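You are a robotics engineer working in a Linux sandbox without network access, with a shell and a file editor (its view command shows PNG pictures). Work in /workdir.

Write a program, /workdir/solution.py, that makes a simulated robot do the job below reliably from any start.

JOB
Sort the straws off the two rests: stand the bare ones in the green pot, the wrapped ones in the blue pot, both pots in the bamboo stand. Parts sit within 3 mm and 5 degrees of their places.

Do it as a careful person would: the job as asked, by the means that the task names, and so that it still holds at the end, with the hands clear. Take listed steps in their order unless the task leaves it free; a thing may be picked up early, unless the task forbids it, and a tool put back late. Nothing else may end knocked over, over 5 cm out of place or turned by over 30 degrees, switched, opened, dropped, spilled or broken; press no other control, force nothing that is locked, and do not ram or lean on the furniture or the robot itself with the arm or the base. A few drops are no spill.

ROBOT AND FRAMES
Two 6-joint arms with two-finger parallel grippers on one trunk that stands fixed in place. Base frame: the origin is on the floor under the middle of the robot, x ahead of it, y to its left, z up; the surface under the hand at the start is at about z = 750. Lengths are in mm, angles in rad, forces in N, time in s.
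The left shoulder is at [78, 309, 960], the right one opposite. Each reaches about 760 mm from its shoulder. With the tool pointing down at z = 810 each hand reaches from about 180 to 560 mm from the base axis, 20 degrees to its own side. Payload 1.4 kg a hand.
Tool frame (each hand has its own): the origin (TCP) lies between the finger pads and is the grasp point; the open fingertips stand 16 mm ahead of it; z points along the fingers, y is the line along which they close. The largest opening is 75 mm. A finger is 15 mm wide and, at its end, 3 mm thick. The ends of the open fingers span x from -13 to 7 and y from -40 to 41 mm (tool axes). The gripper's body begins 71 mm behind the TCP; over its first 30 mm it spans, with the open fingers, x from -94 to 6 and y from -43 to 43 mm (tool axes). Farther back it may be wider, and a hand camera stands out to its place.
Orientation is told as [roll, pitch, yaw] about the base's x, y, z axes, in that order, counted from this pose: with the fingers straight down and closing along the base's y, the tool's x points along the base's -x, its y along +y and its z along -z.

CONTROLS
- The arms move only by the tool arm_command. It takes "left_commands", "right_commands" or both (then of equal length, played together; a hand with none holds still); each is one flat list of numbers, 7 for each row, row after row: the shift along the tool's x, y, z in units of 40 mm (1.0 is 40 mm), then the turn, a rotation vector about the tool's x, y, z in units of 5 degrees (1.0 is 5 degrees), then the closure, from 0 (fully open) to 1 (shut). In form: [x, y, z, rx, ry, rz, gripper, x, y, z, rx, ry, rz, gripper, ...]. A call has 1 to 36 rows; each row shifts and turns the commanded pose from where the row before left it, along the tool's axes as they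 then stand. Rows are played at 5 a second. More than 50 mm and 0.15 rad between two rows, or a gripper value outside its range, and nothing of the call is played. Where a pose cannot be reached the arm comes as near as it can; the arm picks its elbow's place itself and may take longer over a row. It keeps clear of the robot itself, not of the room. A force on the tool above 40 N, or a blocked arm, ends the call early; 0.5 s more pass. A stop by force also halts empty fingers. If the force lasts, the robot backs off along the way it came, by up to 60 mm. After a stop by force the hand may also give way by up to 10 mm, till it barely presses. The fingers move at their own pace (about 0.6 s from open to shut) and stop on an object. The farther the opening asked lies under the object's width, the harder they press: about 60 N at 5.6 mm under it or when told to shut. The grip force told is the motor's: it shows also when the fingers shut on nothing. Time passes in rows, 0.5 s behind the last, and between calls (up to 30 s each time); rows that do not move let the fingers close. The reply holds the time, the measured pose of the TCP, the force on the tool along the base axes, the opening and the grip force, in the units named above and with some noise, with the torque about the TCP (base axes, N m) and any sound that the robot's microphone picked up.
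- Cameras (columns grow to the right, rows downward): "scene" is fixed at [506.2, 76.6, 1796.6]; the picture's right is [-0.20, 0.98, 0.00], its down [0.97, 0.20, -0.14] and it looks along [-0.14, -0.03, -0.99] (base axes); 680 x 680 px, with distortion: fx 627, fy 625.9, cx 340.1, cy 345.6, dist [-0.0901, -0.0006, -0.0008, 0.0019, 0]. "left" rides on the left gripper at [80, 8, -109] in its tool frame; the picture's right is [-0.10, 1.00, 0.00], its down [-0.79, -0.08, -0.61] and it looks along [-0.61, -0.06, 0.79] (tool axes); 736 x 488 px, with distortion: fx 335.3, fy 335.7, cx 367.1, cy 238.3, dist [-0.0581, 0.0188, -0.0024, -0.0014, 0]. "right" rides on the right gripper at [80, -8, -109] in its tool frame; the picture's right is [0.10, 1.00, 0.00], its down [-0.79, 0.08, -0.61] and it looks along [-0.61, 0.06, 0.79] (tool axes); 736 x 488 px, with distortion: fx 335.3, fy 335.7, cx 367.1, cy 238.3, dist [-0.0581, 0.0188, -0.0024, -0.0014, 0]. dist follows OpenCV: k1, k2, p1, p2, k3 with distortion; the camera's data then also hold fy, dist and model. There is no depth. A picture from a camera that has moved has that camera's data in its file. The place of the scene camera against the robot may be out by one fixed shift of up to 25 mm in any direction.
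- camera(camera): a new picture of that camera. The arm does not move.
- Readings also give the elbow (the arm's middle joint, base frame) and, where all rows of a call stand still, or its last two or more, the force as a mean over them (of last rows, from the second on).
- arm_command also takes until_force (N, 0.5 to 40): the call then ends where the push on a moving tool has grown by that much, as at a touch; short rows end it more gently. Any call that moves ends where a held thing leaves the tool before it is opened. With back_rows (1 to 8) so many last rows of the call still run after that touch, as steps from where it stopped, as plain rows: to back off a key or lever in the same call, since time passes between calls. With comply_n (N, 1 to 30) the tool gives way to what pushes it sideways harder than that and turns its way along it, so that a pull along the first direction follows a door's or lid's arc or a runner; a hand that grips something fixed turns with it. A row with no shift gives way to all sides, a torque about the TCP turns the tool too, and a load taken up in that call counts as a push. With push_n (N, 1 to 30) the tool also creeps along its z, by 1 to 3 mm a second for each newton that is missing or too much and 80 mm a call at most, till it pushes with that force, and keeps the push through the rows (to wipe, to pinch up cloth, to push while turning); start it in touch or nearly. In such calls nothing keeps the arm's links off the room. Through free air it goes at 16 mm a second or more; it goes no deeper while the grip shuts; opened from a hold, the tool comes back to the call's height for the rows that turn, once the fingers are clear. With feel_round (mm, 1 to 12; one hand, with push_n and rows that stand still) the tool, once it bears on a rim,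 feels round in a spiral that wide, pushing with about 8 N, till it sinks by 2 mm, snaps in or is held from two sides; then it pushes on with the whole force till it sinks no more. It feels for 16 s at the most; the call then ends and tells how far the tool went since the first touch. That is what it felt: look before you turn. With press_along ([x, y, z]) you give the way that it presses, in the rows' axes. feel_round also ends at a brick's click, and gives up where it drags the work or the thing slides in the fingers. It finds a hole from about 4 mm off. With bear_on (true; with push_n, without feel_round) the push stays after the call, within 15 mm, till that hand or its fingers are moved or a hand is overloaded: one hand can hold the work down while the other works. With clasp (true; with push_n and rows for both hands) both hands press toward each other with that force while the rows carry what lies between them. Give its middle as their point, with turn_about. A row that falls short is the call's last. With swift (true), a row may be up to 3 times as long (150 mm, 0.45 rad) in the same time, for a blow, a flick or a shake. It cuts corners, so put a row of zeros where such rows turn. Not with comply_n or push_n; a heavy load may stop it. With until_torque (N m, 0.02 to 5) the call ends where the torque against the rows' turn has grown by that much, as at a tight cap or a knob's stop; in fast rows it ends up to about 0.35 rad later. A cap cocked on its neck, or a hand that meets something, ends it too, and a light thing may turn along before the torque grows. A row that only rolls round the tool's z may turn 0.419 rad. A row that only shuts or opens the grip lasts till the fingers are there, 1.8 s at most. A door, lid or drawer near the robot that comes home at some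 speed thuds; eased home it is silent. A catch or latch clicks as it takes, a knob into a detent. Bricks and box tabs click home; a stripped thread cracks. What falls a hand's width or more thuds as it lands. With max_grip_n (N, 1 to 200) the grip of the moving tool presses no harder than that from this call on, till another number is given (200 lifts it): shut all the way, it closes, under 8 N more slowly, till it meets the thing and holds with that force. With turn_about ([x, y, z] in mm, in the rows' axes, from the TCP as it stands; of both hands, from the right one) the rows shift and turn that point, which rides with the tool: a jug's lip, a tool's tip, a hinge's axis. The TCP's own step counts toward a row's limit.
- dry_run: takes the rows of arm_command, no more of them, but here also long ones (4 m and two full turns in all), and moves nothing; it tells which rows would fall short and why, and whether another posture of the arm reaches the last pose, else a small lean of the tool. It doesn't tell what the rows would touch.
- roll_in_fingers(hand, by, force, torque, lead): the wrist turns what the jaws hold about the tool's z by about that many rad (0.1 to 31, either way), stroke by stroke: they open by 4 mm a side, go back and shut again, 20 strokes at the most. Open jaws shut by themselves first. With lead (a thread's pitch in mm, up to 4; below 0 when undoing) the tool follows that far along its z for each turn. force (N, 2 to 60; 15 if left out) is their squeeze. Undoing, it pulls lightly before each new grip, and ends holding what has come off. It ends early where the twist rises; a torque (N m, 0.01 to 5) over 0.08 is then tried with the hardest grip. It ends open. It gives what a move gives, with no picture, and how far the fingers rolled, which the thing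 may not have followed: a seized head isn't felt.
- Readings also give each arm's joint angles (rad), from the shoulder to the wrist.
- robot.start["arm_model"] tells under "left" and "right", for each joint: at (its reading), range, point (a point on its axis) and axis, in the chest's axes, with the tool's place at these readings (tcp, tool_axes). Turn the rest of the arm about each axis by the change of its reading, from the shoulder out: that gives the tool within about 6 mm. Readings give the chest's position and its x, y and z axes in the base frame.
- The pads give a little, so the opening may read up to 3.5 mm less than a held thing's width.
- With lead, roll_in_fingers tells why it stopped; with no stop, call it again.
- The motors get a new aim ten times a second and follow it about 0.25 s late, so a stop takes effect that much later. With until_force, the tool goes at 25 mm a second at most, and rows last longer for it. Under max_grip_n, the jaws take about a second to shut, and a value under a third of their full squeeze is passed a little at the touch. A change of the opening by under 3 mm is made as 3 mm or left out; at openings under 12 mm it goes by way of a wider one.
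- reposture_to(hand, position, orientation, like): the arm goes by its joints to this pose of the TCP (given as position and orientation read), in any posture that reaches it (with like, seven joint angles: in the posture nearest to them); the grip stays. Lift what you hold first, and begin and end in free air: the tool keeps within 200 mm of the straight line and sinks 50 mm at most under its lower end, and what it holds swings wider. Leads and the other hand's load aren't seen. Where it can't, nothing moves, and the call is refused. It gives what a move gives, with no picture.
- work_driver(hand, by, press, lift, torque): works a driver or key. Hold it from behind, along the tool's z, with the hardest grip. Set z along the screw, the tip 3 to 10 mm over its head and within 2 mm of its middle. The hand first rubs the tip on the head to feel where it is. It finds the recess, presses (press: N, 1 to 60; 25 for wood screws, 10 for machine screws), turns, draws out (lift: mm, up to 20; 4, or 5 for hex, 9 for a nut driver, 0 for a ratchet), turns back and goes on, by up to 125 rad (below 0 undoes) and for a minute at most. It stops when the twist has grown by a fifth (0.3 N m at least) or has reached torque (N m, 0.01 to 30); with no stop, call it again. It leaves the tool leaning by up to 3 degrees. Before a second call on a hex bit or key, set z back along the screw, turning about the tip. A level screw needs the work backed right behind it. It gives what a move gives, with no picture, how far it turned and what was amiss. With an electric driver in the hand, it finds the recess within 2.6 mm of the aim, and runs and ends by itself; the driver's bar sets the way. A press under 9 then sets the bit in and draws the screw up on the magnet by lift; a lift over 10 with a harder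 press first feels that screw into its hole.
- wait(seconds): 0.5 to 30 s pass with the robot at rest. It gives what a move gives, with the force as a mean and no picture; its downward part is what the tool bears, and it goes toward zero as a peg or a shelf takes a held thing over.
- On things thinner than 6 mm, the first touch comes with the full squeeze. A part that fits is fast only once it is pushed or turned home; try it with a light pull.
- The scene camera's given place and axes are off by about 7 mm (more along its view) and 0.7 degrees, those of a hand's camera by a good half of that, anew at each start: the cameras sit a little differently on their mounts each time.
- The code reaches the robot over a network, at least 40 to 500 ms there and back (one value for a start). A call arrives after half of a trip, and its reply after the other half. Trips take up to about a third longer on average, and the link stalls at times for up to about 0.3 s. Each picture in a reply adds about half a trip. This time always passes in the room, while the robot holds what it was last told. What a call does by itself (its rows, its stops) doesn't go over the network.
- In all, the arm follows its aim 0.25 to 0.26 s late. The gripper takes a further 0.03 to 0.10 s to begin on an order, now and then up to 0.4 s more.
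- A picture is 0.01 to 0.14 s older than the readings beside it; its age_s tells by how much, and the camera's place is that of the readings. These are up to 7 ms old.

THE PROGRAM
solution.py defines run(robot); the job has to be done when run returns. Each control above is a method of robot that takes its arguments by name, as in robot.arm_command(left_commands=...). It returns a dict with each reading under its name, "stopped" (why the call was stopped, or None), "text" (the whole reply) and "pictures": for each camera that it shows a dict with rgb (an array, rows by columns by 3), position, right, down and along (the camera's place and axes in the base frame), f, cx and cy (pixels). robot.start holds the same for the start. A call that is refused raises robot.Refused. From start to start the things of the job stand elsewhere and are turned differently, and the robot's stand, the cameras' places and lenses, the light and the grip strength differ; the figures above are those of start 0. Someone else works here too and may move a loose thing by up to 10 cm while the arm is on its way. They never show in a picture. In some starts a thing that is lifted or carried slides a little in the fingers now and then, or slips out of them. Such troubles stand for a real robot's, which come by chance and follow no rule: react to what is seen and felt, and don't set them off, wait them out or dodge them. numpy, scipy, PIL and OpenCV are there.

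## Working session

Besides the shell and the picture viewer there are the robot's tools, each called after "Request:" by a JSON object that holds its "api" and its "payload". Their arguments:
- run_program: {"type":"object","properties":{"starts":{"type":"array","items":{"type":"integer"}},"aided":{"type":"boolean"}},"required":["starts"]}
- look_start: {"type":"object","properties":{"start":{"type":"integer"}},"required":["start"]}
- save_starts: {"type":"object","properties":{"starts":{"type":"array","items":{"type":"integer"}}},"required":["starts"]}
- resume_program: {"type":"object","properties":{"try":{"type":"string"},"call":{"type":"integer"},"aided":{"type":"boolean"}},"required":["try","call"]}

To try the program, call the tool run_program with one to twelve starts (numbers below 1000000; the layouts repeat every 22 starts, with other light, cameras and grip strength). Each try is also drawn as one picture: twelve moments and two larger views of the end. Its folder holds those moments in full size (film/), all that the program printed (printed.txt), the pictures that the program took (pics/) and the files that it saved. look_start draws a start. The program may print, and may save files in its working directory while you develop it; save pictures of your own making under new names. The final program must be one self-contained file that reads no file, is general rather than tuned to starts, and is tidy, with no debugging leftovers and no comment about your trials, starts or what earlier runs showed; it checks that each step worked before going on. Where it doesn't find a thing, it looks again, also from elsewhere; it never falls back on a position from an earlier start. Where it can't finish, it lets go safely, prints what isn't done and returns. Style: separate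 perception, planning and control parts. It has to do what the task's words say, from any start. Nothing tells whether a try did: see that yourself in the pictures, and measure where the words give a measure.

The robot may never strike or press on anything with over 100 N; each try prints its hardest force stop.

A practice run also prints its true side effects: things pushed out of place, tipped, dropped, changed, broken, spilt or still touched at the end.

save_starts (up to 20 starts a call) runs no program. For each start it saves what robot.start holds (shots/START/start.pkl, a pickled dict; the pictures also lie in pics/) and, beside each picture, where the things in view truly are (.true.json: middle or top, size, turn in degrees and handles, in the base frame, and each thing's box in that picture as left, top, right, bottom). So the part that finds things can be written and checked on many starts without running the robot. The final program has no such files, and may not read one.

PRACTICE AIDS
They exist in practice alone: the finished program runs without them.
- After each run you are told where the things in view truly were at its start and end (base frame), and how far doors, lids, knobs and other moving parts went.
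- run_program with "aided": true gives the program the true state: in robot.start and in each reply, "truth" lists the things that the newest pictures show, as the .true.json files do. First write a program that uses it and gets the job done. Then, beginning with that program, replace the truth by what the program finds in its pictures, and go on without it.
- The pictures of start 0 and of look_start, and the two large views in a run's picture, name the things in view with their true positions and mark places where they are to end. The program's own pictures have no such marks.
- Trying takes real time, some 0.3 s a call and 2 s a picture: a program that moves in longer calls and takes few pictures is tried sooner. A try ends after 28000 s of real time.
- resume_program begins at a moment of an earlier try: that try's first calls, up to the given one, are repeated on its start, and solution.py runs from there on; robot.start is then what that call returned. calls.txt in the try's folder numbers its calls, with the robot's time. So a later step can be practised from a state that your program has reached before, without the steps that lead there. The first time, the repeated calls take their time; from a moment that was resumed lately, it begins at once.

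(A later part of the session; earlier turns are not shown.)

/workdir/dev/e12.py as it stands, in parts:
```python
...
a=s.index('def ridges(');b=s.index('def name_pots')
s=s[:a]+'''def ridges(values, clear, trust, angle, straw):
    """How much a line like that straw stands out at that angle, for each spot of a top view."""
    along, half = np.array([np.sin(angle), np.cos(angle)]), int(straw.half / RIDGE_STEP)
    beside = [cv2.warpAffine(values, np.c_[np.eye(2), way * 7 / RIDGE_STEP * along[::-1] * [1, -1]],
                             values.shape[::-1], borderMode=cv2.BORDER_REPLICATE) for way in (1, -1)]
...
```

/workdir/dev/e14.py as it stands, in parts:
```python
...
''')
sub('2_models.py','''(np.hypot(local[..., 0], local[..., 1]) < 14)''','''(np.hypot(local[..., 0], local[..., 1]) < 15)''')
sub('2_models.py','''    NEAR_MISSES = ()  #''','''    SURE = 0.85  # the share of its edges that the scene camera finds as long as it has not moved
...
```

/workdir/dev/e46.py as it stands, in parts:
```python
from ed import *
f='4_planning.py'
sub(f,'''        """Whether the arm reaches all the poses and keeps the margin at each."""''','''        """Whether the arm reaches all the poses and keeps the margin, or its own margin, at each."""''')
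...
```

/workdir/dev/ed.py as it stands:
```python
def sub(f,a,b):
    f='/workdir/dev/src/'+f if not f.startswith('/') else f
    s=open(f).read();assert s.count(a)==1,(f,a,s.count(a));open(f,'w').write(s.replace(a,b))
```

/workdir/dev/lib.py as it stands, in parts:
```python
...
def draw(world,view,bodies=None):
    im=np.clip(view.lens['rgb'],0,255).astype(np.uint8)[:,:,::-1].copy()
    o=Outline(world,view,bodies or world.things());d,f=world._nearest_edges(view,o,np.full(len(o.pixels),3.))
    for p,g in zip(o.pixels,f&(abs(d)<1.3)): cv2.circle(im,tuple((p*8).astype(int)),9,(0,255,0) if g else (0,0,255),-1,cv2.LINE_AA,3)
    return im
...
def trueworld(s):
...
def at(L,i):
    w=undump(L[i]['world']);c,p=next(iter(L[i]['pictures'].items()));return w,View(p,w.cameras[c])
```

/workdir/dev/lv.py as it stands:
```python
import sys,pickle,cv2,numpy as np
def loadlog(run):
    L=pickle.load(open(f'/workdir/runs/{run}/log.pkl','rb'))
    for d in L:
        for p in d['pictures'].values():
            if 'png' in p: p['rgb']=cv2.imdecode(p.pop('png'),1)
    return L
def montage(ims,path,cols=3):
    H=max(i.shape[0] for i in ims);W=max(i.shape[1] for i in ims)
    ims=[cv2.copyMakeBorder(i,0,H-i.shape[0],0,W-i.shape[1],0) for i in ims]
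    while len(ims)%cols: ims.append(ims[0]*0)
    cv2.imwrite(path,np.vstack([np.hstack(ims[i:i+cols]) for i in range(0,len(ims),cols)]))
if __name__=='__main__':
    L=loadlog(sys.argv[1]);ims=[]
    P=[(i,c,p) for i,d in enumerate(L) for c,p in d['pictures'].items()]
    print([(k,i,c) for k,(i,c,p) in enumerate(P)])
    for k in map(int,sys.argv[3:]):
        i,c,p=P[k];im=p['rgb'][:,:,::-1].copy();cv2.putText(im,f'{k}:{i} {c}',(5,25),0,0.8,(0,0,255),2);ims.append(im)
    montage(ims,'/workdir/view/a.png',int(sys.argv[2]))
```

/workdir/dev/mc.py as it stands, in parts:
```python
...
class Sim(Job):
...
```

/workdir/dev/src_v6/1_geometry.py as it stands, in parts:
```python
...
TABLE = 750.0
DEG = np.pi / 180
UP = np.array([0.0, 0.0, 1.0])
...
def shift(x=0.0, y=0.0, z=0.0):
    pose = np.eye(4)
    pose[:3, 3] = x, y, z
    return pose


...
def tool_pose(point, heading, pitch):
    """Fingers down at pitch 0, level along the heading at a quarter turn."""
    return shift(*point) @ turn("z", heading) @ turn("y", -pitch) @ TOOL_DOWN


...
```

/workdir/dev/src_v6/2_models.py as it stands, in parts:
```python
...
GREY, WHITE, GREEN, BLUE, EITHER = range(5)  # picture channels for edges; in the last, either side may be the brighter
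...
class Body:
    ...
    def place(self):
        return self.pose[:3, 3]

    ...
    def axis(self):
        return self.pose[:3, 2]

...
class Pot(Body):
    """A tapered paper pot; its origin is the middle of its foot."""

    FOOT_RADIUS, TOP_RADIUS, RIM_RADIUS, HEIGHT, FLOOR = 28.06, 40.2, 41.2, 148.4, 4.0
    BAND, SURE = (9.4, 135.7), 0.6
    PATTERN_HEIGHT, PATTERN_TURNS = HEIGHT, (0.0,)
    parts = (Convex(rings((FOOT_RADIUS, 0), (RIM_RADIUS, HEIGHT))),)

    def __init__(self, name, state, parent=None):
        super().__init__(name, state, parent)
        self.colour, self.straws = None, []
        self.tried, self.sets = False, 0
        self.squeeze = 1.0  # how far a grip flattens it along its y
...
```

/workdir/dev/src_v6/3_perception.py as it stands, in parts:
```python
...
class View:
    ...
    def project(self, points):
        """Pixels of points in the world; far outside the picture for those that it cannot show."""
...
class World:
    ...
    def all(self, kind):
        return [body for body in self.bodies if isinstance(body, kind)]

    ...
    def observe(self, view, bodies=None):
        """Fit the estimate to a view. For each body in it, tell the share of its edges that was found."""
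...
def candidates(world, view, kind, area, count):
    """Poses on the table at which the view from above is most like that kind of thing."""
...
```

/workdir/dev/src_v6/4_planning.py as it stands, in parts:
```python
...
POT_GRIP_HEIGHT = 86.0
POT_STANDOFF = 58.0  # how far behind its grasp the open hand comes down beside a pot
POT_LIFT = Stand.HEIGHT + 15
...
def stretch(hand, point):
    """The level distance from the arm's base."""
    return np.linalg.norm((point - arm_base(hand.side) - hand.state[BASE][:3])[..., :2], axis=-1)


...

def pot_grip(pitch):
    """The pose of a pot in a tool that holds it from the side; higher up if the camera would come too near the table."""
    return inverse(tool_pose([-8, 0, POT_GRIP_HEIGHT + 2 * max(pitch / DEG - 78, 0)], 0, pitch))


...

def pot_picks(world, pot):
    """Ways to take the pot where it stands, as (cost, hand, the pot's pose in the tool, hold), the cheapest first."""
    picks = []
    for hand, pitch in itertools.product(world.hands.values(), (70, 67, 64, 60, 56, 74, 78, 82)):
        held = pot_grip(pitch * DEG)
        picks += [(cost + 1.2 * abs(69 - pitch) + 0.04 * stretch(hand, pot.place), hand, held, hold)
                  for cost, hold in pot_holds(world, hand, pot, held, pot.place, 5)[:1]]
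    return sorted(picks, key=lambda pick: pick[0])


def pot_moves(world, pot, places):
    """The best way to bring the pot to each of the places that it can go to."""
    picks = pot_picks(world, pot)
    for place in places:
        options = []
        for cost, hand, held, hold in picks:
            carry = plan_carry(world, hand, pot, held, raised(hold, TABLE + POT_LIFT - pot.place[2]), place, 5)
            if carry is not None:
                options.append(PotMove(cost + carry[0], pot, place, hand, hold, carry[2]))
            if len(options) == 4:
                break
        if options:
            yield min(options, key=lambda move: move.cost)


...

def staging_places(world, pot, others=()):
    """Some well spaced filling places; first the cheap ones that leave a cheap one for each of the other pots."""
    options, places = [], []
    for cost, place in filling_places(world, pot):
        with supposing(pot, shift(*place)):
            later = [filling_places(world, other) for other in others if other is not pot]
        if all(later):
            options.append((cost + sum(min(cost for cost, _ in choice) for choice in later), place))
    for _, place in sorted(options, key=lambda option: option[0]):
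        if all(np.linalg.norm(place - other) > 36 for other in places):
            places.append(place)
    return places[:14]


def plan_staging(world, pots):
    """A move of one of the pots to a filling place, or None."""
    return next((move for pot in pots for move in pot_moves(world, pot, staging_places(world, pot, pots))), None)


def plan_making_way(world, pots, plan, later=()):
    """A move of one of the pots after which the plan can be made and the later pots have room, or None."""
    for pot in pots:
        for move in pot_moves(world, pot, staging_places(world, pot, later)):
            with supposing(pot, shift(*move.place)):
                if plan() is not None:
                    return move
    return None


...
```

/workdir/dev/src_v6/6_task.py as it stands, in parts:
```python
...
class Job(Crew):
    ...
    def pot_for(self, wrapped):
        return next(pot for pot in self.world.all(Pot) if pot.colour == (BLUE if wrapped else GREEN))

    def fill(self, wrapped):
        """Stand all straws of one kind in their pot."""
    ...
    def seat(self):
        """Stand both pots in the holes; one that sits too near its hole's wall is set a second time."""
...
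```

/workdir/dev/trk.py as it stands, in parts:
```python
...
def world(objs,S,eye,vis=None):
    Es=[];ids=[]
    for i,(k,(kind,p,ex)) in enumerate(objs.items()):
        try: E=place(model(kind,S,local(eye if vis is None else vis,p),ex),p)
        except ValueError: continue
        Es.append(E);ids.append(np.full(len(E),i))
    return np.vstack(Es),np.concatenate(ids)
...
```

View /workdir/view/a.png

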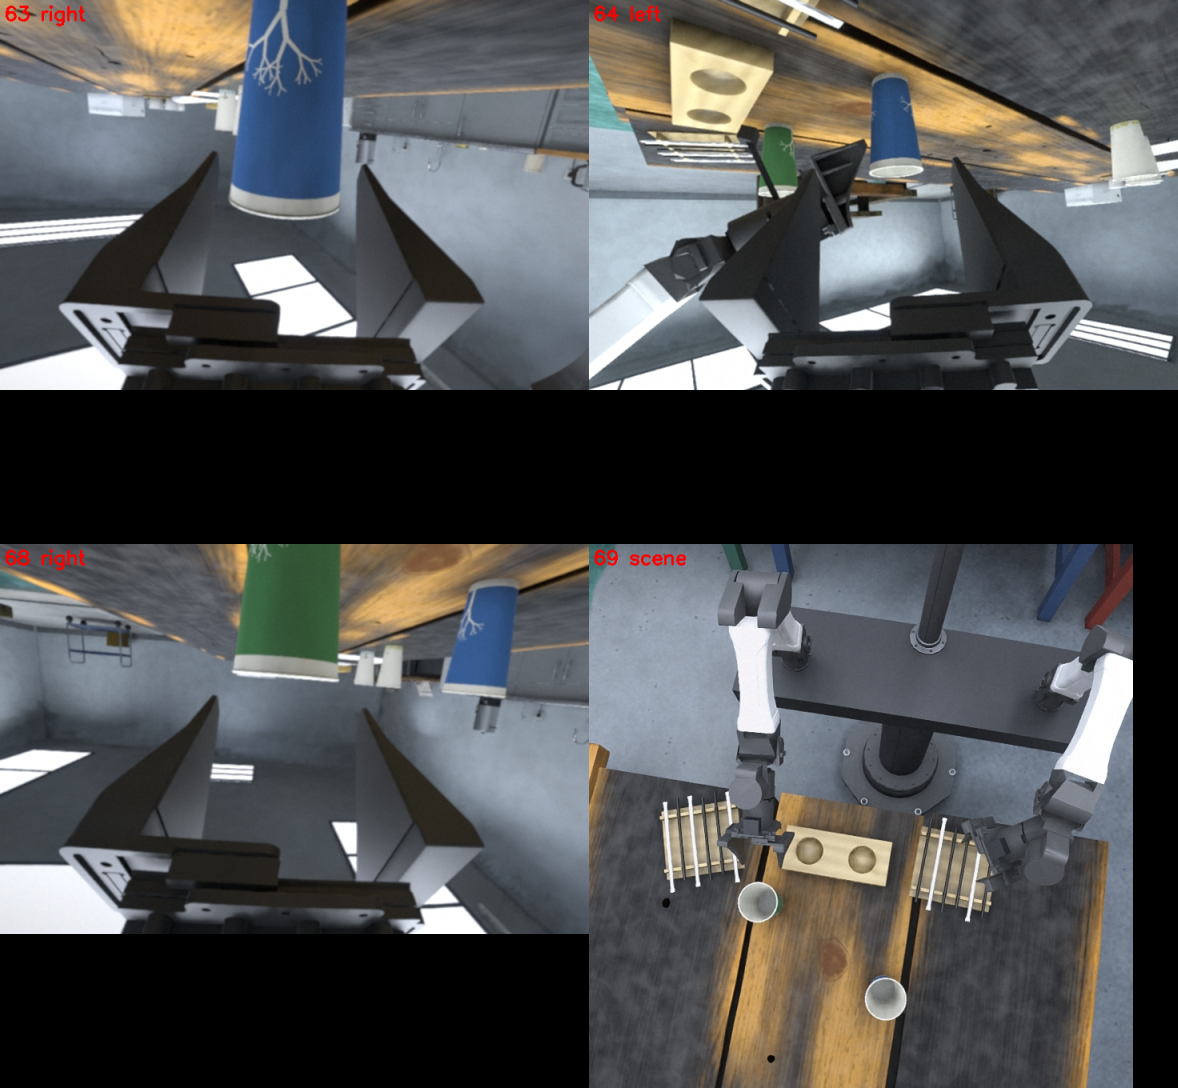

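```bash
cd /workdir/dev; sed -n 1,330p src/3_perception.py
```

```text
# ============================================================================
# Perception: pictures, the estimate of the world, and finding things
# ============================================================================


def spread(turns, shifts):
    """Standard deviations of a pose, from degrees and millimetres."""
    return np.r_[np.broadcast_to(turns, 3) * DEG, np.broadcast_to(shifts, 3)]


def picture_pose(picture):
    return from_axes([picture["right"], picture["down"], picture["along"]], picture["position"])


def read_pose(reply, hand):
    pose = shift(*reply[hand + "_position"])
    pose[:3, :3] = Rotation.from_euler("xyz", reply[hand + "_orientation"]).as_matrix()
    return pose @ TOOL_DOWN


class View:
    """A picture together with the camera that took it."""

    def __init__(self, picture, camera):
        self.lens, self.camera = picture, camera
        self.rgb = cv2.GaussianBlur(np.asarray(picture["rgb"], np.float32), (0, 0), 0.7)
        red, green, blue = np.moveaxis(self.rgb, -1, 0)
        self.channels = {GREY: (red + green + blue) / 3, WHITE: blue, EITHER: blue,
                         GREEN: 2 * (green - np.maximum(red, blue)), BLUE: 1.5 * blue - 2 * red}

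    def project(self, points):
        """Pixels of points in the world; far outside the picture for those that it cannot show."""
        local = apply(inverse(self.camera.pose), points)
        x, y = np.moveaxis(local[..., :2] / np.maximum(local[..., 2:], 1), -1, 0)
        k1, k2, p1, p2, _ = self.lens["dist"]
        square = x * x + y * y
        gain = 1 + k1 * square + k2 * square ** 2
        pixels = np.stack([self.lens["f"] * (x * gain + 2 * p1 * x * y + p2 * (square + 2 * x * x)) + self.lens["cx"],
                           self.lens["fy"] * (y * gain + 2 * p2 * x * y + p1 * (square + 2 * y * y)) + self.lens["cy"]], -1)
        return np.where(((local[..., 2] > 20) & (square < 2.2))[..., None], pixels, -1e3)

    def inside(self, pixels, border=4):
        return ((pixels > border) & (pixels < np.array(self.rgb.shape[1::-1]) - border - 1)).all(-1)

    def sample(self, channel, pixels):
        return map_coordinates(self.channels[channel], [pixels[..., 1], pixels[..., 0]], order=1, mode="nearest")

    def burnt_out(self, pixels, normals):
        """Where both sides of an edge are too bright for it to show."""
        return np.minimum(*[self.sample(WHITE, pixels + way * normals) for way in (2, -2)]) > 240

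    def shows(self, points, hidden):
        """Which points fall in the picture, on pixels that are not hidden."""
        pixels = self.project(points)
        columns, rows = np.moveaxis(np.clip(pixels, 0, np.array(hidden.shape[::-1]) - 1).round().astype(int), -1, 0)
        return self.inside(pixels) & ~hidden[rows, columns]

    def steps(self, pixels, normals, channels, reach):
        """The rise in brightness across each edge, at offsets up to the reach along its normal."""
        offsets = np.arange(-reach - 1, reach + 1.01, 0.5)
        tangents = normals[:, ::-1] * [1, -1]
        spots = (pixels[:, None, None] + offsets[:, None, None] * normals[:, None, None]
                 + np.array([-1.5, 0, 1.5])[:, None] * tangents[:, None, None])
        profiles = np.zeros(spots.shape[:2])
        for channel in np.unique(channels):
            profiles[channels == channel] = self.sample(int(channel), spots[channels == channel]).mean(-1)
        rises = profiles[:, 4:] - profiles[:, :-4]
        return offsets[2:-2], np.where(channels[:, None] == EITHER, abs(rises), rises)


class Outline:
    """The edges that some bodies should show in a view, and how they shift with the unknowns."""

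    def __init__(self, world, view, bodies):
        eye = view.camera.place
        rows, owners = [], []
        for index, body in enumerate(bodies):
            pose = body.pose
            local = body.edges(apply(inverse(pose), eye))
            rows.append(np.hstack([apply(pose, local[:, :3]), local[:, 3:6] @ pose[:3, :3].T,
                                   local[:, 6:9] @ pose[:3, :3].T, local[:, 9:], local[:, 2:3]]))
            owners += [index] * len(local)
        rows, owners = np.vstack(rows), np.array(owners, int)
        shown = world.visible(view, rows[:, :3], [bodies[index] for index in owners])
        rows, self.owners = rows[shown], owners[shown]
        points, self.channels = rows[:, :3], rows[:, 9]
        self.pixels = view.project(points)
        flow = np.stack([view.project(points + 0.1 * axis) - self.pixels for axis in np.eye(3)], -1) / 0.1
        self.normals = unit(np.einsum("nij,nj->ni", flow, rows[:, 3:6])[:, ::-1] * [1, -1])
        self.normals *= np.sign(np.einsum("ni,nij,nj->n", self.normals, flow, rows[:, 6:9]))[:, None]
        gradient = np.einsum("ni,nij->nj", self.normals, flow)
        self.jacobian = np.zeros((len(points), len(world.covariance)))
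        for body, slot in world.slots().items():
            carried = np.array([body in other.lineage() for other in bodies], float)[self.owners]
            sign = carried - (body in view.camera.lineage())
            if sign.any():
                twists = np.hstack([np.cross(points - body.place, gradient), gradient])
                self.jacobian[:, slot] = sign[:, None] * twists @ body.motion()
        # Each body may look thicker or thinner than its model, more so toward one end.
        swell = np.eye(len(bodies))[self.owners] * [body.slack for body in bodies] * np.linalg.norm(gradient, axis=1)[:, None]
        self.swell = np.hstack([swell, swell * rows[:, 10:] / 80])


class World:
    """A Kalman filter over the poses of all things and cameras and the errors of both arms."""

    EDGE_NOISE, EDGE_STEP, INLIER = 0.8, 7.0, 1.3

    def __init__(self, start):
        self.bodies, self.covariance = [], np.zeros((0, 0))
        self.random = np.random.default_rng(0)
        self.hands = {name: self.add(Hand(name), ERROR_SPREAD) for name in HANDS}
        self.note(start)
        scene = Body("scene", picture_pose(start["pictures"]["scene"]))
        self.cameras = {"scene": self.add(scene, spread(0.7, 14))}
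        for name, hand in self.hands.items():
            mount = inverse(read_pose(start, name)) @ picture_pose(start["pictures"][name])
            self.cameras[name] = self.add(Body(name + " camera", mount, hand), spread(0.3, 3.5))

    def note(self, reply):
        for name, hand in self.hands.items():
            hand.joints = np.delete(np.array(reply[name + "_joint angles"], float), 2)
            hand.opening = float(np.clip(reply[name + "_grip_width"], 0, FULL_OPENING))
            hand.grip = reply[name + "_finger_force"]

    def all(self, kind):
        return [body for body in self.bodies if isinstance(body, kind)]

    def things(self):
        return self.all((Stand, Rest, Pot, Straw))

    def other(self, hand):
        return next(other for other in self.hands.values() if other is not hand)

    def held(self, hand):
        return next((thing for thing in self.things() if thing.parent is hand), None)

    def in_notch(self, rest, notch):
        return next((straw for straw in self.all(Straw) if straw.parent is rest and abs(straw.state[0, 3] - notch) < 10), None)

    def slots(self):
        ends = np.cumsum([body.size for body in self.bodies])
        return {body: slice(end - body.size, end) for body, end in zip(self.bodies, ends)}

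    def add(self, body, deviation):
        self.bodies.append(body)
        self.covariance = np.pad(self.covariance, (0, body.size))
        self.loosen(body, deviation)
        return body

    def remove(self, body):
        slot = self.slots()[body]
        self.covariance = np.delete(np.delete(self.covariance, slot, 0), slot, 1)
        self.bodies.remove(body)

    def loosen(self, body, deviation):
        """Add to the doubt about a body. A held thing turns about the grasp point."""
        slot, root = self.slots()[body], np.diag(deviation)
        if isinstance(body.parent, Hand) and body in self.things():
            root[3:] += np.cross(root[:3].T, body.state[:3, 3]).T
        self.covariance[slot, slot] += root @ root.T + 1e-9 * np.eye(body.size)

    def put(self, body, pose, deviation, parent=None, source=None):
        """Give a body a new pose. It shares the errors of the source: the camera or hand that told the pose."""
        if body in self.bodies:
            self.remove(body)
        body.parent, body.state = parent, pose if parent is None else inverse(parent.pose) @ pose
        self.add(body, deviation)
        slots, sharing = self.slots(), np.eye(len(self.covariance))
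        for link in source.lineage() if source else []:
            motion = link.motion()
            motion[3:] += np.cross(motion[:3].T, body.place - link.place).T
            sharing[slots[body], slots[link]] = motion * (deviation > 0)[:, None]
        self.covariance = sharing @ self.covariance @ sharing.T
        return body

    def snapshot(self):
        return {body: (body.state, body.parent) for body in self.bodies}, self.covariance.copy()

    def restore(self, snapshot):
        self.bodies, self.covariance = list(snapshot[0]), snapshot[1].copy()
        for body, (state, parent) in snapshot[0].items():
            body.state, body.parent = state, parent

    def visible(self, view, points, owners=None):
        """Which points lie in the picture with nothing known in front of them."""
        shown = view.inside(view.project(points))
        eye = view.camera.place
        owners = [None] * len(points) if owners is None else owners
        solids = [(body, body.pose, part) for body in self.things() for part in body.parts]
        for hand in self.hands.values():
            own = view.camera.parent is hand
            pose = hand.pose
            solids += [(hand, pose, part) for part in (hand.parts[:-2] if own else hand.parts)]
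            solids += [] if own else [(hand, *link) for link in hand.links(hand.joints)]
        for body, pose, part in solids:
            subject = shown & np.array([owner is not body and not isinstance(owner, Fingers) for owner in owners], bool)
            margin = 0.7 if not isinstance(body, Hand) else 1.5 if view.camera.parent is body else 6.0
            back = inverse(pose)
            shown[subject] = ~part.blocks(apply(back, points[subject]), apply(back, eye), margin)
        return shown

    def observe(self, view, bodies=None):
        """Fit the estimate to a view. For each body in it, tell the share of its edges that was found."""
        bodies = self.things() if bodies is None else bodies
        if view.camera.parent is not None:
            self._renew_remainder(view.camera.parent)
        before = self.snapshot()
        shares = self._fit(view, bodies)
        missed = [body for body, share in shares.items() if share < FOUND]
        if missed:
            self.restore(before)
            others = [body for body in shares if body not in missed]
            if others:
                self._fit(view, others)
        return shares

    def probe(self, view, bodies):
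        """Tell the shares that a view shows, and leave the estimate as it is."""
        before = self.snapshot()
        shares = self.observe(view, bodies)
        self.restore(before)
        return shares

    def _renew_remainder(self, hand):
        index = np.arange(len(self.covariance))[self.slots()[hand]][REMAINDER]
        self.covariance[index, :] = self.covariance[:, index] = 0
        self.covariance[index, index] = ERROR_SPREAD[REMAINDER] ** 2
        hand.state = np.r_[hand.state[:REMAINDER.start], NO_ERROR[REMAINDER]]

    def _fit(self, view, bodies):
        root = np.linalg.cholesky(self.covariance)
        slots, states = self.slots(), {body: body.state for body in self.bodies}

        def outline_at(guess):
            step = root @ guess
            for body, slot in slots.items():
                body.state = body.moved(states[body], step[slot])
            return Outline(self, view, bodies)

        guess = np.zeros(len(root))
        outline = outline_at(guess)
        if len(outline.pixels) < 8:
            return {}
        for scale in (1.0, 0.3):
            if len(outline.pixels) >= 8:
                guess = guess + scale * self._search(view, outline, outline.jacobian @ root * scale)
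                outline = outline_at(guess)
        swelling = np.zeros(2 * len(bodies))
        doubt = np.diag(np.r_[np.full(len(root), 0.01), swelling + 0.3])
        for width in (6.0, 4.0, 3.0, 2.5):
            slopes = np.hstack([outline.jacobian @ root, outline.swell])
            widths = np.minimum(np.hypot(width, 2 * np.sqrt(((slopes @ doubt) * slopes).sum(1))), 10)
            offsets, found = self._nearest_edges(view, outline, widths)
            step = np.zeros(len(doubt))
            for _ in range(5):
                weights = found / (1 + ((offsets - slopes @ step) * 4 / widths) ** 2) / self.EDGE_NOISE ** 2
                doubt = np.linalg.inv(slopes.T @ (slopes * weights[:, None]) + np.eye(len(doubt)))
                step = doubt @ (slopes.T @ (weights * offsets) - np.r_[guess, swelling])
            guess, swelling = guess + step[:len(root)], swelling + step[len(root):]
            outline = outline_at(guess)
            outline.pixels += outline.normals * (outline.swell @ swelling)[:, None]
        covariance = root @ doubt[:len(root), :len(root)] @ root.T
        self.covariance = (covariance + covariance.T) / 2
        offsets, found = self._nearest_edges(view, outline, np.full(len(outline.pixels), 3.0))
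        found &= abs(offsets) < self.INLIER
        owners = np.where(found | ~view.burnt_out(outline.pixels, outline.normals), outline.owners, -1)
        return {body: found[owners == index].mean() for index, body in enumerate(bodies) if (owners == index).sum() >= 10}

    def _search(self, view, outline, slopes):
        """Seek, by ever narrower random draws, the step that lays the most edges on the picture's."""
        reach = int(min(3 * np.linalg.norm(slopes, axis=1).max(), 70))
        if reach < 4:
            return np.zeros(slopes.shape[1])
        offsets, steps = view.steps(outline.pixels, outline.normals, outline.channels, reach + 6)
        steps = np.clip(steps, 0, 30)
        ways = np.linalg.svd(slopes, full_matrices=False)[2][:10]
        slopes, rows = slopes @ ways.T, np.arange(len(steps))
        mean, scatter = np.zeros(len(ways)), np.eye(len(ways))
        for blur in (9, 7, 5, 3, 2)[0 if reach > 15 else 2:]:
            support = gaussian_filter1d(maximum_filter1d(steps, 2 * blur + 1, axis=1), blur, axis=1)
            draws = self.random.multivariate_normal(mean, scatter, 2500 if reach > 15 else 600)
            columns = np.clip(((draws @ slopes.T - offsets[0]) * 2).round().astype(int), 0, len(offsets) - 1)
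            scores = support[rows, columns].mean(1) - 0.02 * (draws ** 2).sum(1)
            best = draws[np.argsort(-scores)[:40]]
            mean, scatter = best[:10].mean(0), 1.5 * np.cov(best.T)
        return mean @ ways

    def _nearest_edges(self, view, outline, widths):
        offsets, steps = view.steps(outline.pixels, outline.normals, outline.channels, 12)
        peaks = (steps[:, 1:-1] >= steps[:, :-2]) & (steps[:, 1:-1] >= steps[:, 2:])
        nearness = np.exp(-0.5 * (offsets[1:-1] / widths[:, None]) ** 2)
        best = (steps[:, 1:-1] * peaks * nearness).argmax(1) + 1
        before, peak, after = (steps[np.arange(len(steps)), best + k] for k in (-1, 0, 1))
        offset = offsets[best] + 0.5 * np.clip(0.5 * (before - after) / np.minimum(before - 2 * peak + after, -1e-6), -1, 1)
        return offset, (peak > self.EDGE_STEP) & (abs(offset) < 1.5 * widths)


FOUND, WELL_FOUND = 0.45, 0.6  # shares of its edges that show a thing to be where it was expected
ON_TABLE = spread((0, 0, 3), (6, 6, 0))
ON_STAND = spread((2, 2, 0), (6, 6, 1))
SET_DOWN = spread((1.5, 1.5, 0), 2)
IN_NOTCH = spread((0.1, 0, 0.4), (0.7, 6, 0.2))
FLAT, PROPPED = spread((0, 0, 2), (4, 4, 0)), spread((1.5, 1.5, 2), (5, 5, 2.5))
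IN_FINGERS = spread((0.5, 1.5, 0.5), (1.5, 0.4, 1.5))
SLIP_OF_STRAW = spread((0, 6, 0), (0, 0, 1))
SLIP_OF_POT = spread((0.7, 2.5, 0.3), (3, 0.3, 2))
NUDGE = spread(0, (1, 1, 0))
STRAY_HINT, STRAY_PLAIN = 1.8, 3.5  # scores worth a closer look, if a straw is missing and if none is
GLARE = 210  # on a brighter ground, white paper hardly stands out
WORK_AREA = ((200.0, 900.0), (-700.0, 700.0))
TOP_STEP, RIDGE_STEP = 2.5, 2.0  # mm to a pixel in views laid flat


def top_view(view, hidden, height, area, channel=GREY, step=TOP_STEP):
    """The view laid flat on a level plane: values, where they are not hidden, and the plane's points."""
    xs, ys = np.meshgrid(np.arange(*area[0], step), np.arange(*area[1], step), indexing="ij")
    points = np.stack([xs, ys, np.full(xs.shape, TABLE + height)], -1)
    return view.sample(channel, view.project(points)).astype(np.float32), view.shows(points, hidden), points


def cover(world, view, things=()):
    """The pixels that the arms and the given things cover."""
    solids = [(thing.pose, part) for thing in things for part in thing.parts]
    for hand in world.hands.values():
        own = view.camera.parent is hand
        solids += [(hand.pose, part) for part in (hand.parts[:-3] if own else hand.parts)]
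        solids += [] if own else hand.links(hand.joints)
    mask, back = np.zeros(view.rgb.shape[:2], np.uint8), inverse(view.camera.pose)
    for pose, part in solids:
```

```bash
cd /workdir/dev; sed -n 330,610p src/3_perception.py
```

```text
    for pose, part in solids:
        corners = apply(back @ pose, part.corners)
        if corners[:, 2].min() > 5:
            pixels = corners[:, :2] / corners[:, 2:] * view.lens["f"] + [view.lens["cx"], view.lens["cy"]]
            exact = view.project(apply(pose, part.corners))
            pixels = np.where(exact > -1e3, exact, pixels)
            cv2.fillConvexPoly(mask, cv2.convexHull(pixels.round().astype(np.int32)), 1)
    return cv2.dilate(mask, np.ones((5, 5), np.uint8)) > 0


def clutter(world):
    """The things that hide the table, or that could be taken for a stray straw."""
    return world.all((Pot, Straw)) + [Sheaf(pot) for pot in world.all(Pot) if pot.straws]


def ground_height(world, point):
    """The height of what a pot would stand on at that point."""
    for stand in world.all(Stand):
        if np.linalg.norm((stand.holes() - point)[:, :2], axis=1).min() < 14:
            return TABLE + stand.HOLE_FLOOR
        if stand.distance(np.array([[*point[:2], TABLE + 10]]))[0] < 0:
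            return TABLE + stand.HEIGHT
    return TABLE


def candidates(world, view, kind, area, count):
    """Poses on the table at which the view from above is most like that kind of thing."""
    rim = 60 if kind is Pot else 150
    area = [(low - rim, high + rim) for low, high in area]
    values, clear, points = top_view(view, cover(world, view), kind.PATTERN_HEIGHT, area, WHITE if kind is Pot else GREY)
    if not clear.any():
        return []
    values[~clear] = np.median(values[clear])
    values += world.random.normal(0, 3, values.shape).astype(np.float32)
    half = int(rim / TOP_STEP)
    xs, ys = np.mgrid[-half:half + 1, -half:half + 1] * TOP_STEP
    scores = []
    for angle in kind.PATTERN_TURNS:
        pattern, counts = kind.pattern(xs * np.cos(angle) + ys * np.sin(angle), ys * np.cos(angle) - xs * np.sin(angle))
        scores.append(cv2.matchTemplate(values, pattern.astype(np.float32), cv2.TM_CCOEFF_NORMED,
                                        mask=counts.astype(np.float32)))
    scores, points = np.nan_to_num(scores), points[half:-half, half:-half]
    poses = []
    while len(poses) < count and scores.max() > 0.4:
        angle, row, column = np.unravel_index(scores.argmax(), scores.shape)
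        poses.append(shift(*points[row, column, :2], TABLE) @ turn("z", kind.PATTERN_TURNS[angle]))
        scores[:, np.linalg.norm(points - points[row, column], axis=-1) < 45] = 0
    return poses


def try_pose(world, view, body, pose):
    """The share of its edges that a standing body shows near a rough pose, and the estimate that goes with it."""
    height = ground_height(world, pose[:3, 3]) if isinstance(body, Pot) else TABLE
    if body in world.bodies and pose[:3, 0] @ body.pose[:3, 0] < 0:
        pose = pose @ turn("z", np.pi)
    before, best = world.snapshot(), (0, None)
    for offset in (0, *body.NEAR_MISSES):
        world.put(body, shift(z=height - TABLE) @ pose @ shift(offset), ON_TABLE if height == TABLE else ON_STAND,
                  source=view.camera)
        share = world.observe(view, [body]).get(body, 0)
        if share > best[0]:
            best = share, world.snapshot()
        world.restore(before)
        if not 0.3 < best[0] < 0.97:
            break
    return best


def locate(world, view, body, area=WORK_AREA):
    """Find a stand, a rest or a pot anywhere in the area, and enter it in the world."""
    rivals = [other.place for other in world.all(type(body)) if other is not body]
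    best = FOUND + 0.1, None
    for pose in candidates(world, view, type(body), area, 3 + len(rivals)):
        if all(np.linalg.norm(pose[:2, 3] - place[:2]) > 60 for place in rivals):
            trial = try_pose(world, view, body, pose)
            if trial[0] > best[0] + (0.15 if best[1] else 0):
                best = trial
    if best[1]:
        world.restore(best[1])
    return best[1] is not None


def notch_contents(world, view, rest):
    """For each notch of a rest seen from above: "bare", "wrapped", "empty", or None where that is not plain."""
    contents, hidden = [], cover(world, view, [thing for thing in clutter(world) if thing.parent is not rest])

    def stripe(notch, ys):
        """How much brighter a stretch of the notch's line is than the ground beside it, and how bright that ground is."""
        points = apply(rest.pose, [box([notch + offset], ys, [rest.STRAW_HEIGHT]) for offset in (0, -11, 11)])
        middle, *beside = view.sample(WHITE, view.project(points))[:, view.shows(points[0], hidden)]
        ground = np.maximum(*beside)
        return (np.median(middle - ground), np.median(ground) + 1) if len(middle) >= 5 else (np.nan, np.nan)

    for notch in rest.NOTCHES:
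        rise, plate = stripe(notch, np.linspace(-45, 45, 13))
        overhangs = [stripe(notch, way * np.linspace(89, 105, 7))[0] / plate for way in (1, -1)]
        if rise / plate < -0.22:
            contents.append("bare")
        elif rise / plate > 0.1 or plate > GLARE and np.fmax(*overhangs) > 0.4:
            contents.append("wrapped")
        else:
            plain = abs(rise / plate) < 0.07 and (plate <= GLARE or np.max(overhangs) < 0.2)
            contents.append("empty" if plain else None)
    return contents


def wall_colour(world, view, pot):
    """GREEN or BLUE if the pot's wall clearly shows that colour in the view."""
    facing = bearing(apply(inverse(pot.pose), view.camera.place))
    points = apply(pot.pose, np.vstack([ring(pot.radius(z), z, facing + np.linspace(-0.6, 0.6, 5))
                                        for z in range(30, 125, 12)]))
    points = points[world.visible(view, points, [pot] * len(points))]
    if len(points) < 12:
        return None
    columns, rows = view.project(points).round().astype(int).T
    red, green, blue = np.median(view.rgb[rows, columns], axis=0) + 1
    if green > 1.2 * red and green > 1.1 * blue:
        return GREEN
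    return BLUE if blue > 1.45 * red and blue > 1.15 * green else None


def fit_lengthwise(world, view, straw, reach):
    """Slide a straw's estimate along its axis to where the view shows its ends."""
    along = np.arange(-straw.half - reach, straw.half + reach + 1)
    line = straw.place + along[:, None] * straw.axis
    across = (straw.radius + 3) * unit(np.cross(straw.axis, view.camera.place - straw.place))
    middle, *beside = straw.sign * view.sample(straw.channel, view.project(np.array([line, line + across, line - across])))
    shown = world.visible(view, line, [straw] * len(line))
    core = shown & (abs(along) < straw.half - reach)
    if core.sum() < 20:
        return
    # Where the ground is as dark or as bright as the straw, the view tells nothing.
    ground = np.max(beside, axis=0)
    expected = np.median(middle[core]) - ground
    weights = np.clip(expected / straw.contrast - 1, 0, 1) * shown
    evidence = weights * np.clip(4 * (middle - ground) / np.maximum(expected, 1) - 1, -1, 1)
    offsets = np.arange(-reach, reach + 1)
    scores = np.convolve(evidence, np.ones(int(2 * straw.half) + 1), "valid") - 0.25 * abs(offsets)
    straw.state = straw.state @ shift(z=offsets[scores.argmax()])


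def fit_held(world, own, other, thing, slip):
    """Fit a held thing to the views of its own and the other hand. Tell the shares found.

    It is sought as it was, then as if it had slid a little, then swung ever farther about the grasp.
    """
    before, axis, best = world.snapshot(), thing.axis, (-np.inf, None, None)
    wide = 1.5 * slip + spread(0.7, 1.5)
    trials = [(0, slip / 4, (own, other)), (0, slip, (own, other)), (0, slip, (other, own)), (0, wide, (own, other))]
    for swing, doubt, views in trials + [(swing, wide, (other, own)) for swing in (2, -2, 4, -4, -6)]:
        world.restore(before)
        thing.state = turn("y", swing * slip[1]) @ thing.state
        world.loosen(thing, doubt)
        shares = {view: world.observe(view) for view in views}
        turned = np.arccos(min(thing.axis @ axis, 1))
        score = (shares[own].get(thing, FOUND) + 2 * shares[other].get(thing, FOUND)) / 3 - 0.5 * turned
        if score > best[0] + 0.08:
            best = score, {**shares[own], **shares[other]}, world.snapshot()
        if best[0] > (0.85 if doubt is not wide else WELL_FOUND):
            break
    world.restore(best[2])
    return best[1]


def ridges(values, weights, angle, straw):
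    """How much a line like that straw stands out at that angle, for each spot of a top view."""
    along, half = np.array([np.sin(angle), np.cos(angle)]), int(straw.half / RIDGE_STEP)
    beside = [cv2.warpAffine(values, np.c_[np.eye(2), way * 7 / RIDGE_STEP * along[::-1] * [1, -1]],
                             values.shape[::-1], borderMode=cv2.BORDER_REPLICATE) for way in (1, -1)]
    if straw.wrapped:
        contrast = (values - np.maximum(*beside) - 15) / 2
    else:  # a shadow on a bright ground is not dark enough
        contrast = np.minimum(*beside) - values - 0.5 * np.maximum(values - 60, 0)
    kernel = np.zeros((2 * half + 1, 2 * half + 1), np.float32)
    cv2.line(kernel, *[tuple((half + way * half * along).round().astype(int).tolist()) for way in (1, -1)], 1)
    return cv2.filter2D((np.clip(contrast, -4, 16) * weights).astype(np.float32), -1, kernel / kernel.sum())


class Baseline:
    """The scene camera's picture of the table without stray straws, as far as it has been seen."""

    def __init__(self, view, hidden):
        self.view, self.hidden = view, hidden

    def extend(self, view, hidden):
        rgb = np.where(hidden[..., None], self.view.lens["rgb"], view.lens["rgb"])
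        self.view, self.hidden = View(dict(view.lens, rgb=rgb), view.camera), self.hidden & hidden

    def follow(self, scene, before, after):
        """Allow for a thing that has moved, given the pixels that it covered before and after."""
        before, after = (cv2.dilate(mask.astype(np.uint8), np.ones((13, 13))) > 0 for mask in (before, after))
        self.hidden = self.hidden | before
        self.extend(scene, ~after)

    def strays(self, world, scene, wrapped, unseen):
        """The likeliest straws of one kind that the scene shows and the baseline does not, with a score each.

        Spots that the baseline has not seen count with the weight given as unseen.
        """
        model = Straw(wrapped, None)
        flat = functools.partial(top_view, height=5.0, area=WORK_AREA, channel=model.channel, step=RIDGE_STEP)
        values, clear, points = flat(scene, cover(world, scene, clutter(world)))
        before, seen, _ = flat(self.view, self.hidden)
        weights = np.where(seen, 1.0, unseen)
        for rest in world.all(Rest):
            local, eye = (apply(inverse(rest.pose), spots) for spots in (points, scene.camera.place))
            plate = (abs(local[..., :2]) < (rest.HALF_X - 10, rest.RIB_OFFSET - 10)).all(-1)
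            border = (abs(local[..., :2]) < (rest.HALF_X + 4, rest.HALF_Y + 4)).all(-1) & ~plate
            weights[plate], seen[plate] = 1, False
            weights[border & (wrapped | ~seen)] = 0
            clear &= ~np.any([rib.blocks(local, eye, 3) for rib in rest.parts[1:]], axis=0)
        for straw in world.all(Straw):
            clear &= ~straw.beside(points)
        angles = np.arange(0, 180, 2.5) * DEG
        scores = np.array([ridges(values, clear * weights, angle, model)
                           - cv2.dilate(ridges(before, clear * weights * seen, angle, model), np.ones((3, 3))).clip(0)
                           for angle in angles])
        for _ in range(3):
            angle, row, column = np.unravel_index(scores.argmax(), scores.shape)
            straw = Straw(wrapped, shift(*points[row, column]) @ turn("z", angles[angle]) @ turn("y", np.pi / 2))
            score, scores[:, straw.beside(points, 2.0)] = scores.max(), 0
            yield score, straw
            scores[:, straw.beside(points)] = 0  # the caller may have measured it better


def bed(world, view, straw):
    """Enter a stray straw that the view showed, resting on whatever is under its line."""
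    along, heading = np.arange(-straw.half, straw.half + 1, 3), bearing(straw.axis)
    line = straw.place * [1, 1, 0] + along[:, None] * ring(1.0, 0.0, [heading]) + TABLE * UP
    heights, ground = np.arange(1.0, Stand.HEIGHT), np.zeros(len(along))
    for thing in world.all((Stand, Rest, Straw)):
        if thing is not straw:
            inside = thing.distance(line[:, None] + heights[:, None] * UP) < 0.5
            ground = np.maximum(ground, (inside * heights).max(1))
    slopes = np.linspace(-0.4, 0.4, 161)
    levels = (ground - slopes[:, None] * along).max(1) + 0.1 * abs(slopes)
    pose = (shift(*straw.place[:2], TABLE + levels.min() + straw.radius) @ turn("z", heading)
            @ turn("y", np.pi / 2 - np.arctan(slopes[levels.argmin()])))
    world.put(straw, pose, PROPPED if ground.any() else FLAT, source=view.camera)


def runs_along(world, straw):
    """Whether a supposed straw is rather a rib or another straw."""
    line = np.linspace(*straw.ends(), 40)
    solids = [(rest.pose, rib) for rest in world.all(Rest) for rib in rest.parts[1:]]
    solids += [(other.pose, other.parts[0]) for other in world.all(Straw) if other is not straw]
    return any(np.mean(part.distance(apply(inverse(pose), line - 4 * UP)) < 1.5) > 0.5 for pose, part in solids)


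def name_pots(world, view, shares):
    """Give the pots that the view shows their colour."""
    for pot in world.all(Pot):
        colour = wall_colour(world, view, pot)
        if pot.colour is None and colour not in [other.colour for other in world.all(Pot)]:
            pot.colour, pot.name = colour, "green pot" if colour == GREEN else "blue pot"


def pinched(held):
    """The pose in the tool that a straw or a pot takes when the fingers close on it."""
    axis = unit(held[:3, 2] * [1, 0, 1])
    return from_axes([np.cross([0, 1, 0], axis), [0, 1, 0], axis], held[:3, 3] * [1, 0, 1])


def enters(straw, pot):
    """Whether the straw's lower end is inside the pot."""
    foot = min(apply(inverse(pot.pose), straw.ends()), key=lambda end: end[2])
    return foot[2] < pot.HEIGHT and np.hypot(foot[0], foot[1]) < pot.radius(foot[2]) + 6


def sits(pot, hole, tolerance):
    """Whether the pot stands upright in the hole, its middle that near the hole's axis."""
    offset = apply(pot.pose, pot.HEIGHT / 2 * UP) - hole - pot.HEIGHT / 2 * UP
    return np.hypot(offset[0], offset[1]) < tolerance and abs(offset[2]) < 3 and pot.axis[2] > np.cos(3 * DEG)
```

```bash
cd /workdir/dev; cat > t41.py <<'E'
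from lib import *
L=loadlog('015_start110');ims=[]
i=next(k for k in range(368,400) if 'scene' in L[k]['pictures'])
for i in [k for k in range(368,446) if 'scene' in L[k]['pictures']][:30]:
    w,v=at(L,i);st=w.all((Stand,Rest,Pot));sh=w.observe(v,st);print(i,{t.name:round(x,2) for t,x in sh.items()},[ (p.place.round(1),p.axis.round(3)) for p in w.all(Pot)] if not ims else '')
    if not ims:
        g=[p for p in w.all(Pot) if p.colour==GREEN][0];c=v.project(w.all(Stand)[0].place+80*UP).astype(int)
        for im in (v.lens['rgb'][:,:,::-1].astype(np.uint8),draw(w,v,st)): ims.append(cv2.resize(im[c[1]-70:c[1]+70,c[0]-110:c[0]+110],None,fx=4,fy=4,interpolation=cv2.INTER_CUBIC))
montage(ims,'/workdir/view/a.png',1)
E
python t41.py
```

```text
370 {'stand': np.float64(0.96), 'rest': np.float64(1.0), 'blue pot': np.float64(0.75), 'green pot': np.float64(0.59)} [(array([446. ,  85.3, 758.2]), array([0., 0., 1.])), (array([446.7, -40.6, 758.2]), array([-0.,  0.,  1.]))]
376 {'stand': np.float64(0.96), 'rest': np.float64(1.0), 'blue pot': np.float64(0.81), 'green pot': np.float64(0.59)} 
378 {'stand': np.float64(0.96), 'rest': np.float64(1.0), 'blue pot': np.float64(0.78), 'green pot': np.float64(0.59)} 
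387 {'stand': np.float64(0.96), 'rest': np.float64(1.0), 'blue pot': np.float64(0.75), 'green pot': np.float64(0.66)} 
389 {'stand': np.float64(0.96), 'rest': np.float64(1.0), 'blue pot': np.float64(0.75), 'green pot': np.float64(0.66)} 
393 {'stand': np.float64(0.96), 'rest': np.float64(1.0), 'blue pot': np.float64(0.75), 'green pot': np.float64(0.69)} 
399 {'stand': np.float64(0.97), 'rest': np.float64(1.0), 'blue pot': np.float64(0.75), 'green pot': np.float64(0.59)} 
423 {'stand': np.float64(0.96), 'rest': np.float64(1.0), 'blue pot': np.float64(0.75), 'green pot': np.float64(0.59)} 
```

View /workdir/view/a.png

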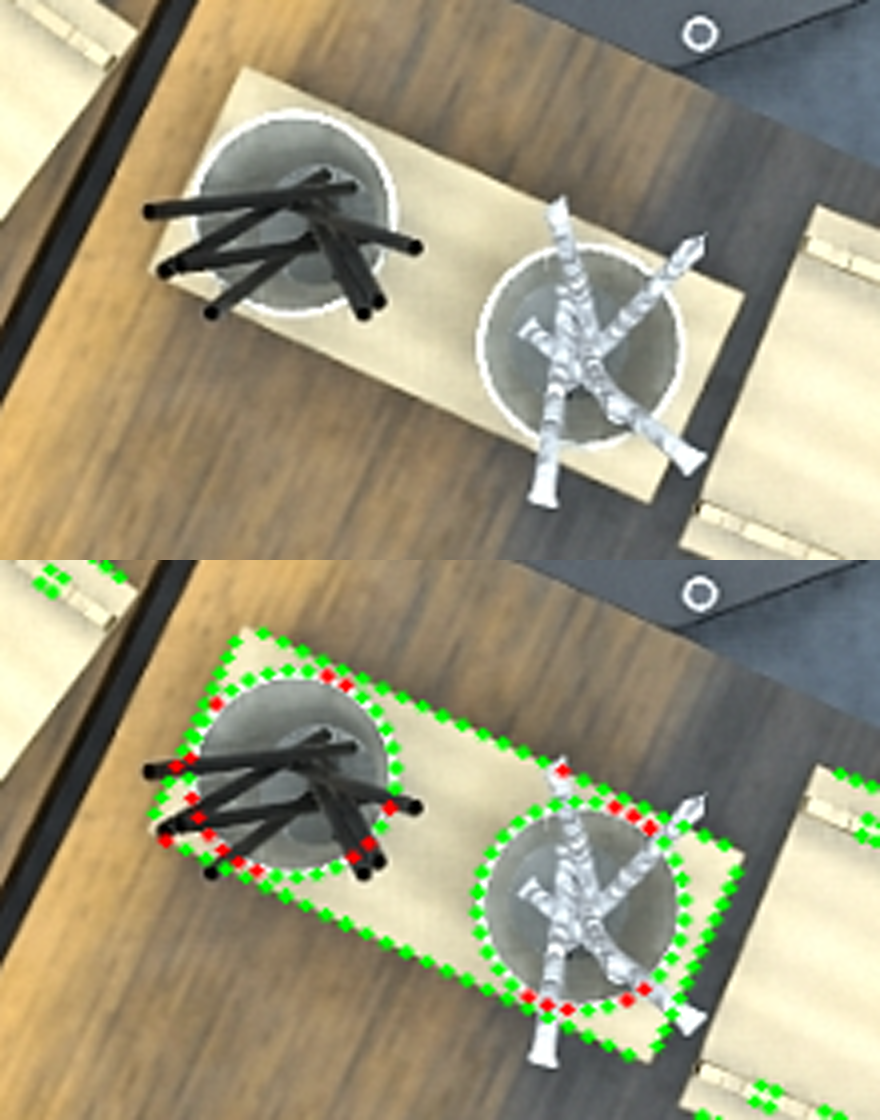

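```bash
cd /workdir/dev; export OMP_NUM_THREADS=1 OPENBLAS_NUM_THREADS=1
cat > e48.py <<'E'
from ed import *
sub('2_models.py','(9.4, 135.7), 0.6','(9.4, 135.7), 0.5')
sub('3_perception.py','''    for pose in candidates(world, view, type(body), area, 3 + len(rivals)):
''','''    last = [shift(z=TABLE - body.place[2]) @ body.pose] if body in world.bodies else []
    for pose in candidates(world, view, type(body), area, 3 + len(rivals)) + last:
''')
f='4_planning.py'
sub(f,'''POT_STANDOFF = 58.0''','''# How far short of a pot's axis the grasp point stays: in a full grip, and in fingertip grips that draw a far pot nearer.
FULL_GRIP, TIP_GRIPS = (8,), (14, 20, 26)
POT_STANDOFF = 58.0''')
sub(f,'''def pot_grip(pitch):''','''def pot_grip(pitch, short):''')
sub(f,'''tool_pose([-8, 0, POT''','''tool_pose([-short, 0, POT''')
sub(f,'''def pot_picks(world, pot):''','''def pot_picks(world, pot, short):''')
sub(f,'''pot_grip(pitch * DEG)''','''pot_grip(pitch * DEG, short)''')
sub(f,'''def pot_moves(world, pot, places):
    """The best way to bring the pot to each of the places that it can go to."""
    picks = pot_picks(world, pot)
''','''def pot_moves(world, pot, places, grips=FULL_GRIP):
    """The best way to bring the pot to each of the places that it can go to, in the first grip that reaches it."""
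    picks = next(filter(None, (pot_picks(world, pot, short) for short in grips)), [])
''')
sub(f,'''def staging_places(world, pot, others=()):
    """Some well spaced filling places; first the cheap ones that leave a cheap one for each of the other pots."""''',
'''def staging_moves(world, pot, others):
    """Moves to some well spaced filling places; first the cheap ones that leave a cheap one for each other pot."""''')
sub(f,'''    return places[:14]
''','''    return pot_moves(world, pot, places[:14], FULL_GRIP + TIP_GRIPS)
''')
sub(f,'''pot_moves(world, pot, staging_places(world, pot, pots))''','''staging_moves(world, pot, pots)''')
sub(f,'''pot_moves(world, pot, staging_places(world, pot, later))''','''staging_moves(world, pot, later)''')
E
python e48.py
cat > t40.py <<'E'
from mc import *
for s,c,b,pre in ((6,True,(775,26),0),(6,True,(785,20),0),(6,True,(795,30),0),(10,True,(783,66),0),(10,True,(800,80),0)):
    w=trueworld(s);j=Sim(w);t0=time.time()
    j.pot_for(c).state=shift(*b,TABLE);ok='ok'
    p=j.pot_for(c);print(b,[stretch(h,p.place).round() for h in w.hands.values()],[[round(np.arccos(-x[3][2,2])/DEG) for x in pot_picks(w,p,sh)] for sh in (8,14,20,26)],flush=True)
    try: signal.alarm(80);j.fill(False);j.fill(True);j.seat()
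    except BaseException as e: ok=repr(e)
    print(ok,*j.out,time.time()-t0,flush=True)
E
python t40.py
```

```text
(775, 26) [np.float64(766.0), np.float64(786.0)] [[], [82], [78, 82], [74, 78, 82]]
ok B[723   0]l@82 G[ 639 -144]r@64 l10/44 l10/44 l15/50 l20/56 r10/38 R r5/44 R r5/44 r10/44 r15/56 l10/44 l15/56 R r0/44 Gr@64 Bl@67 22.790494203567505
(785, 20) [np.float64(777.0), np.float64(792.0)] [[], [], [], [82]]
ok B[723   0]l@82 G[ 639 -144]r@64 l10/44 l10/44 l15/50 l20/56 r10/38 R r5/44 R r5/44 r10/44 r15/56 l10/44 l15/56 R r0/44 Gr@64 Bl@67 24.039004802703857
(795, 30) [np.float64(783.0), np.float64(806.0)] [[], [], [], []]
KeyboardInterrupt() G[ 639 -132]r@64 l10/44 l10/44 l15/50 l20/56 r10/38 R r5/44 R r5/44 80.14841985702515
(783, 66) [np.float64(760.0), np.float64(810.0)] [[], [82], [78, 82], [74, 78, 82]]
KeyboardInterrupt() l20/56 l25/56 l25/56 R l15/56 R r15/68 R r15/68 R r15/68 l20/56 l25/62 80.49510955810547
(800, 80) [np.float64(772.0), np.float64(832.0)] [[], [], [], []]
KeyboardInterrupt() l20/56 l25/56 l25/56 R l15/56 R r15/68 R r15/68 R r15/68 l20/98 80.22549796104431
```

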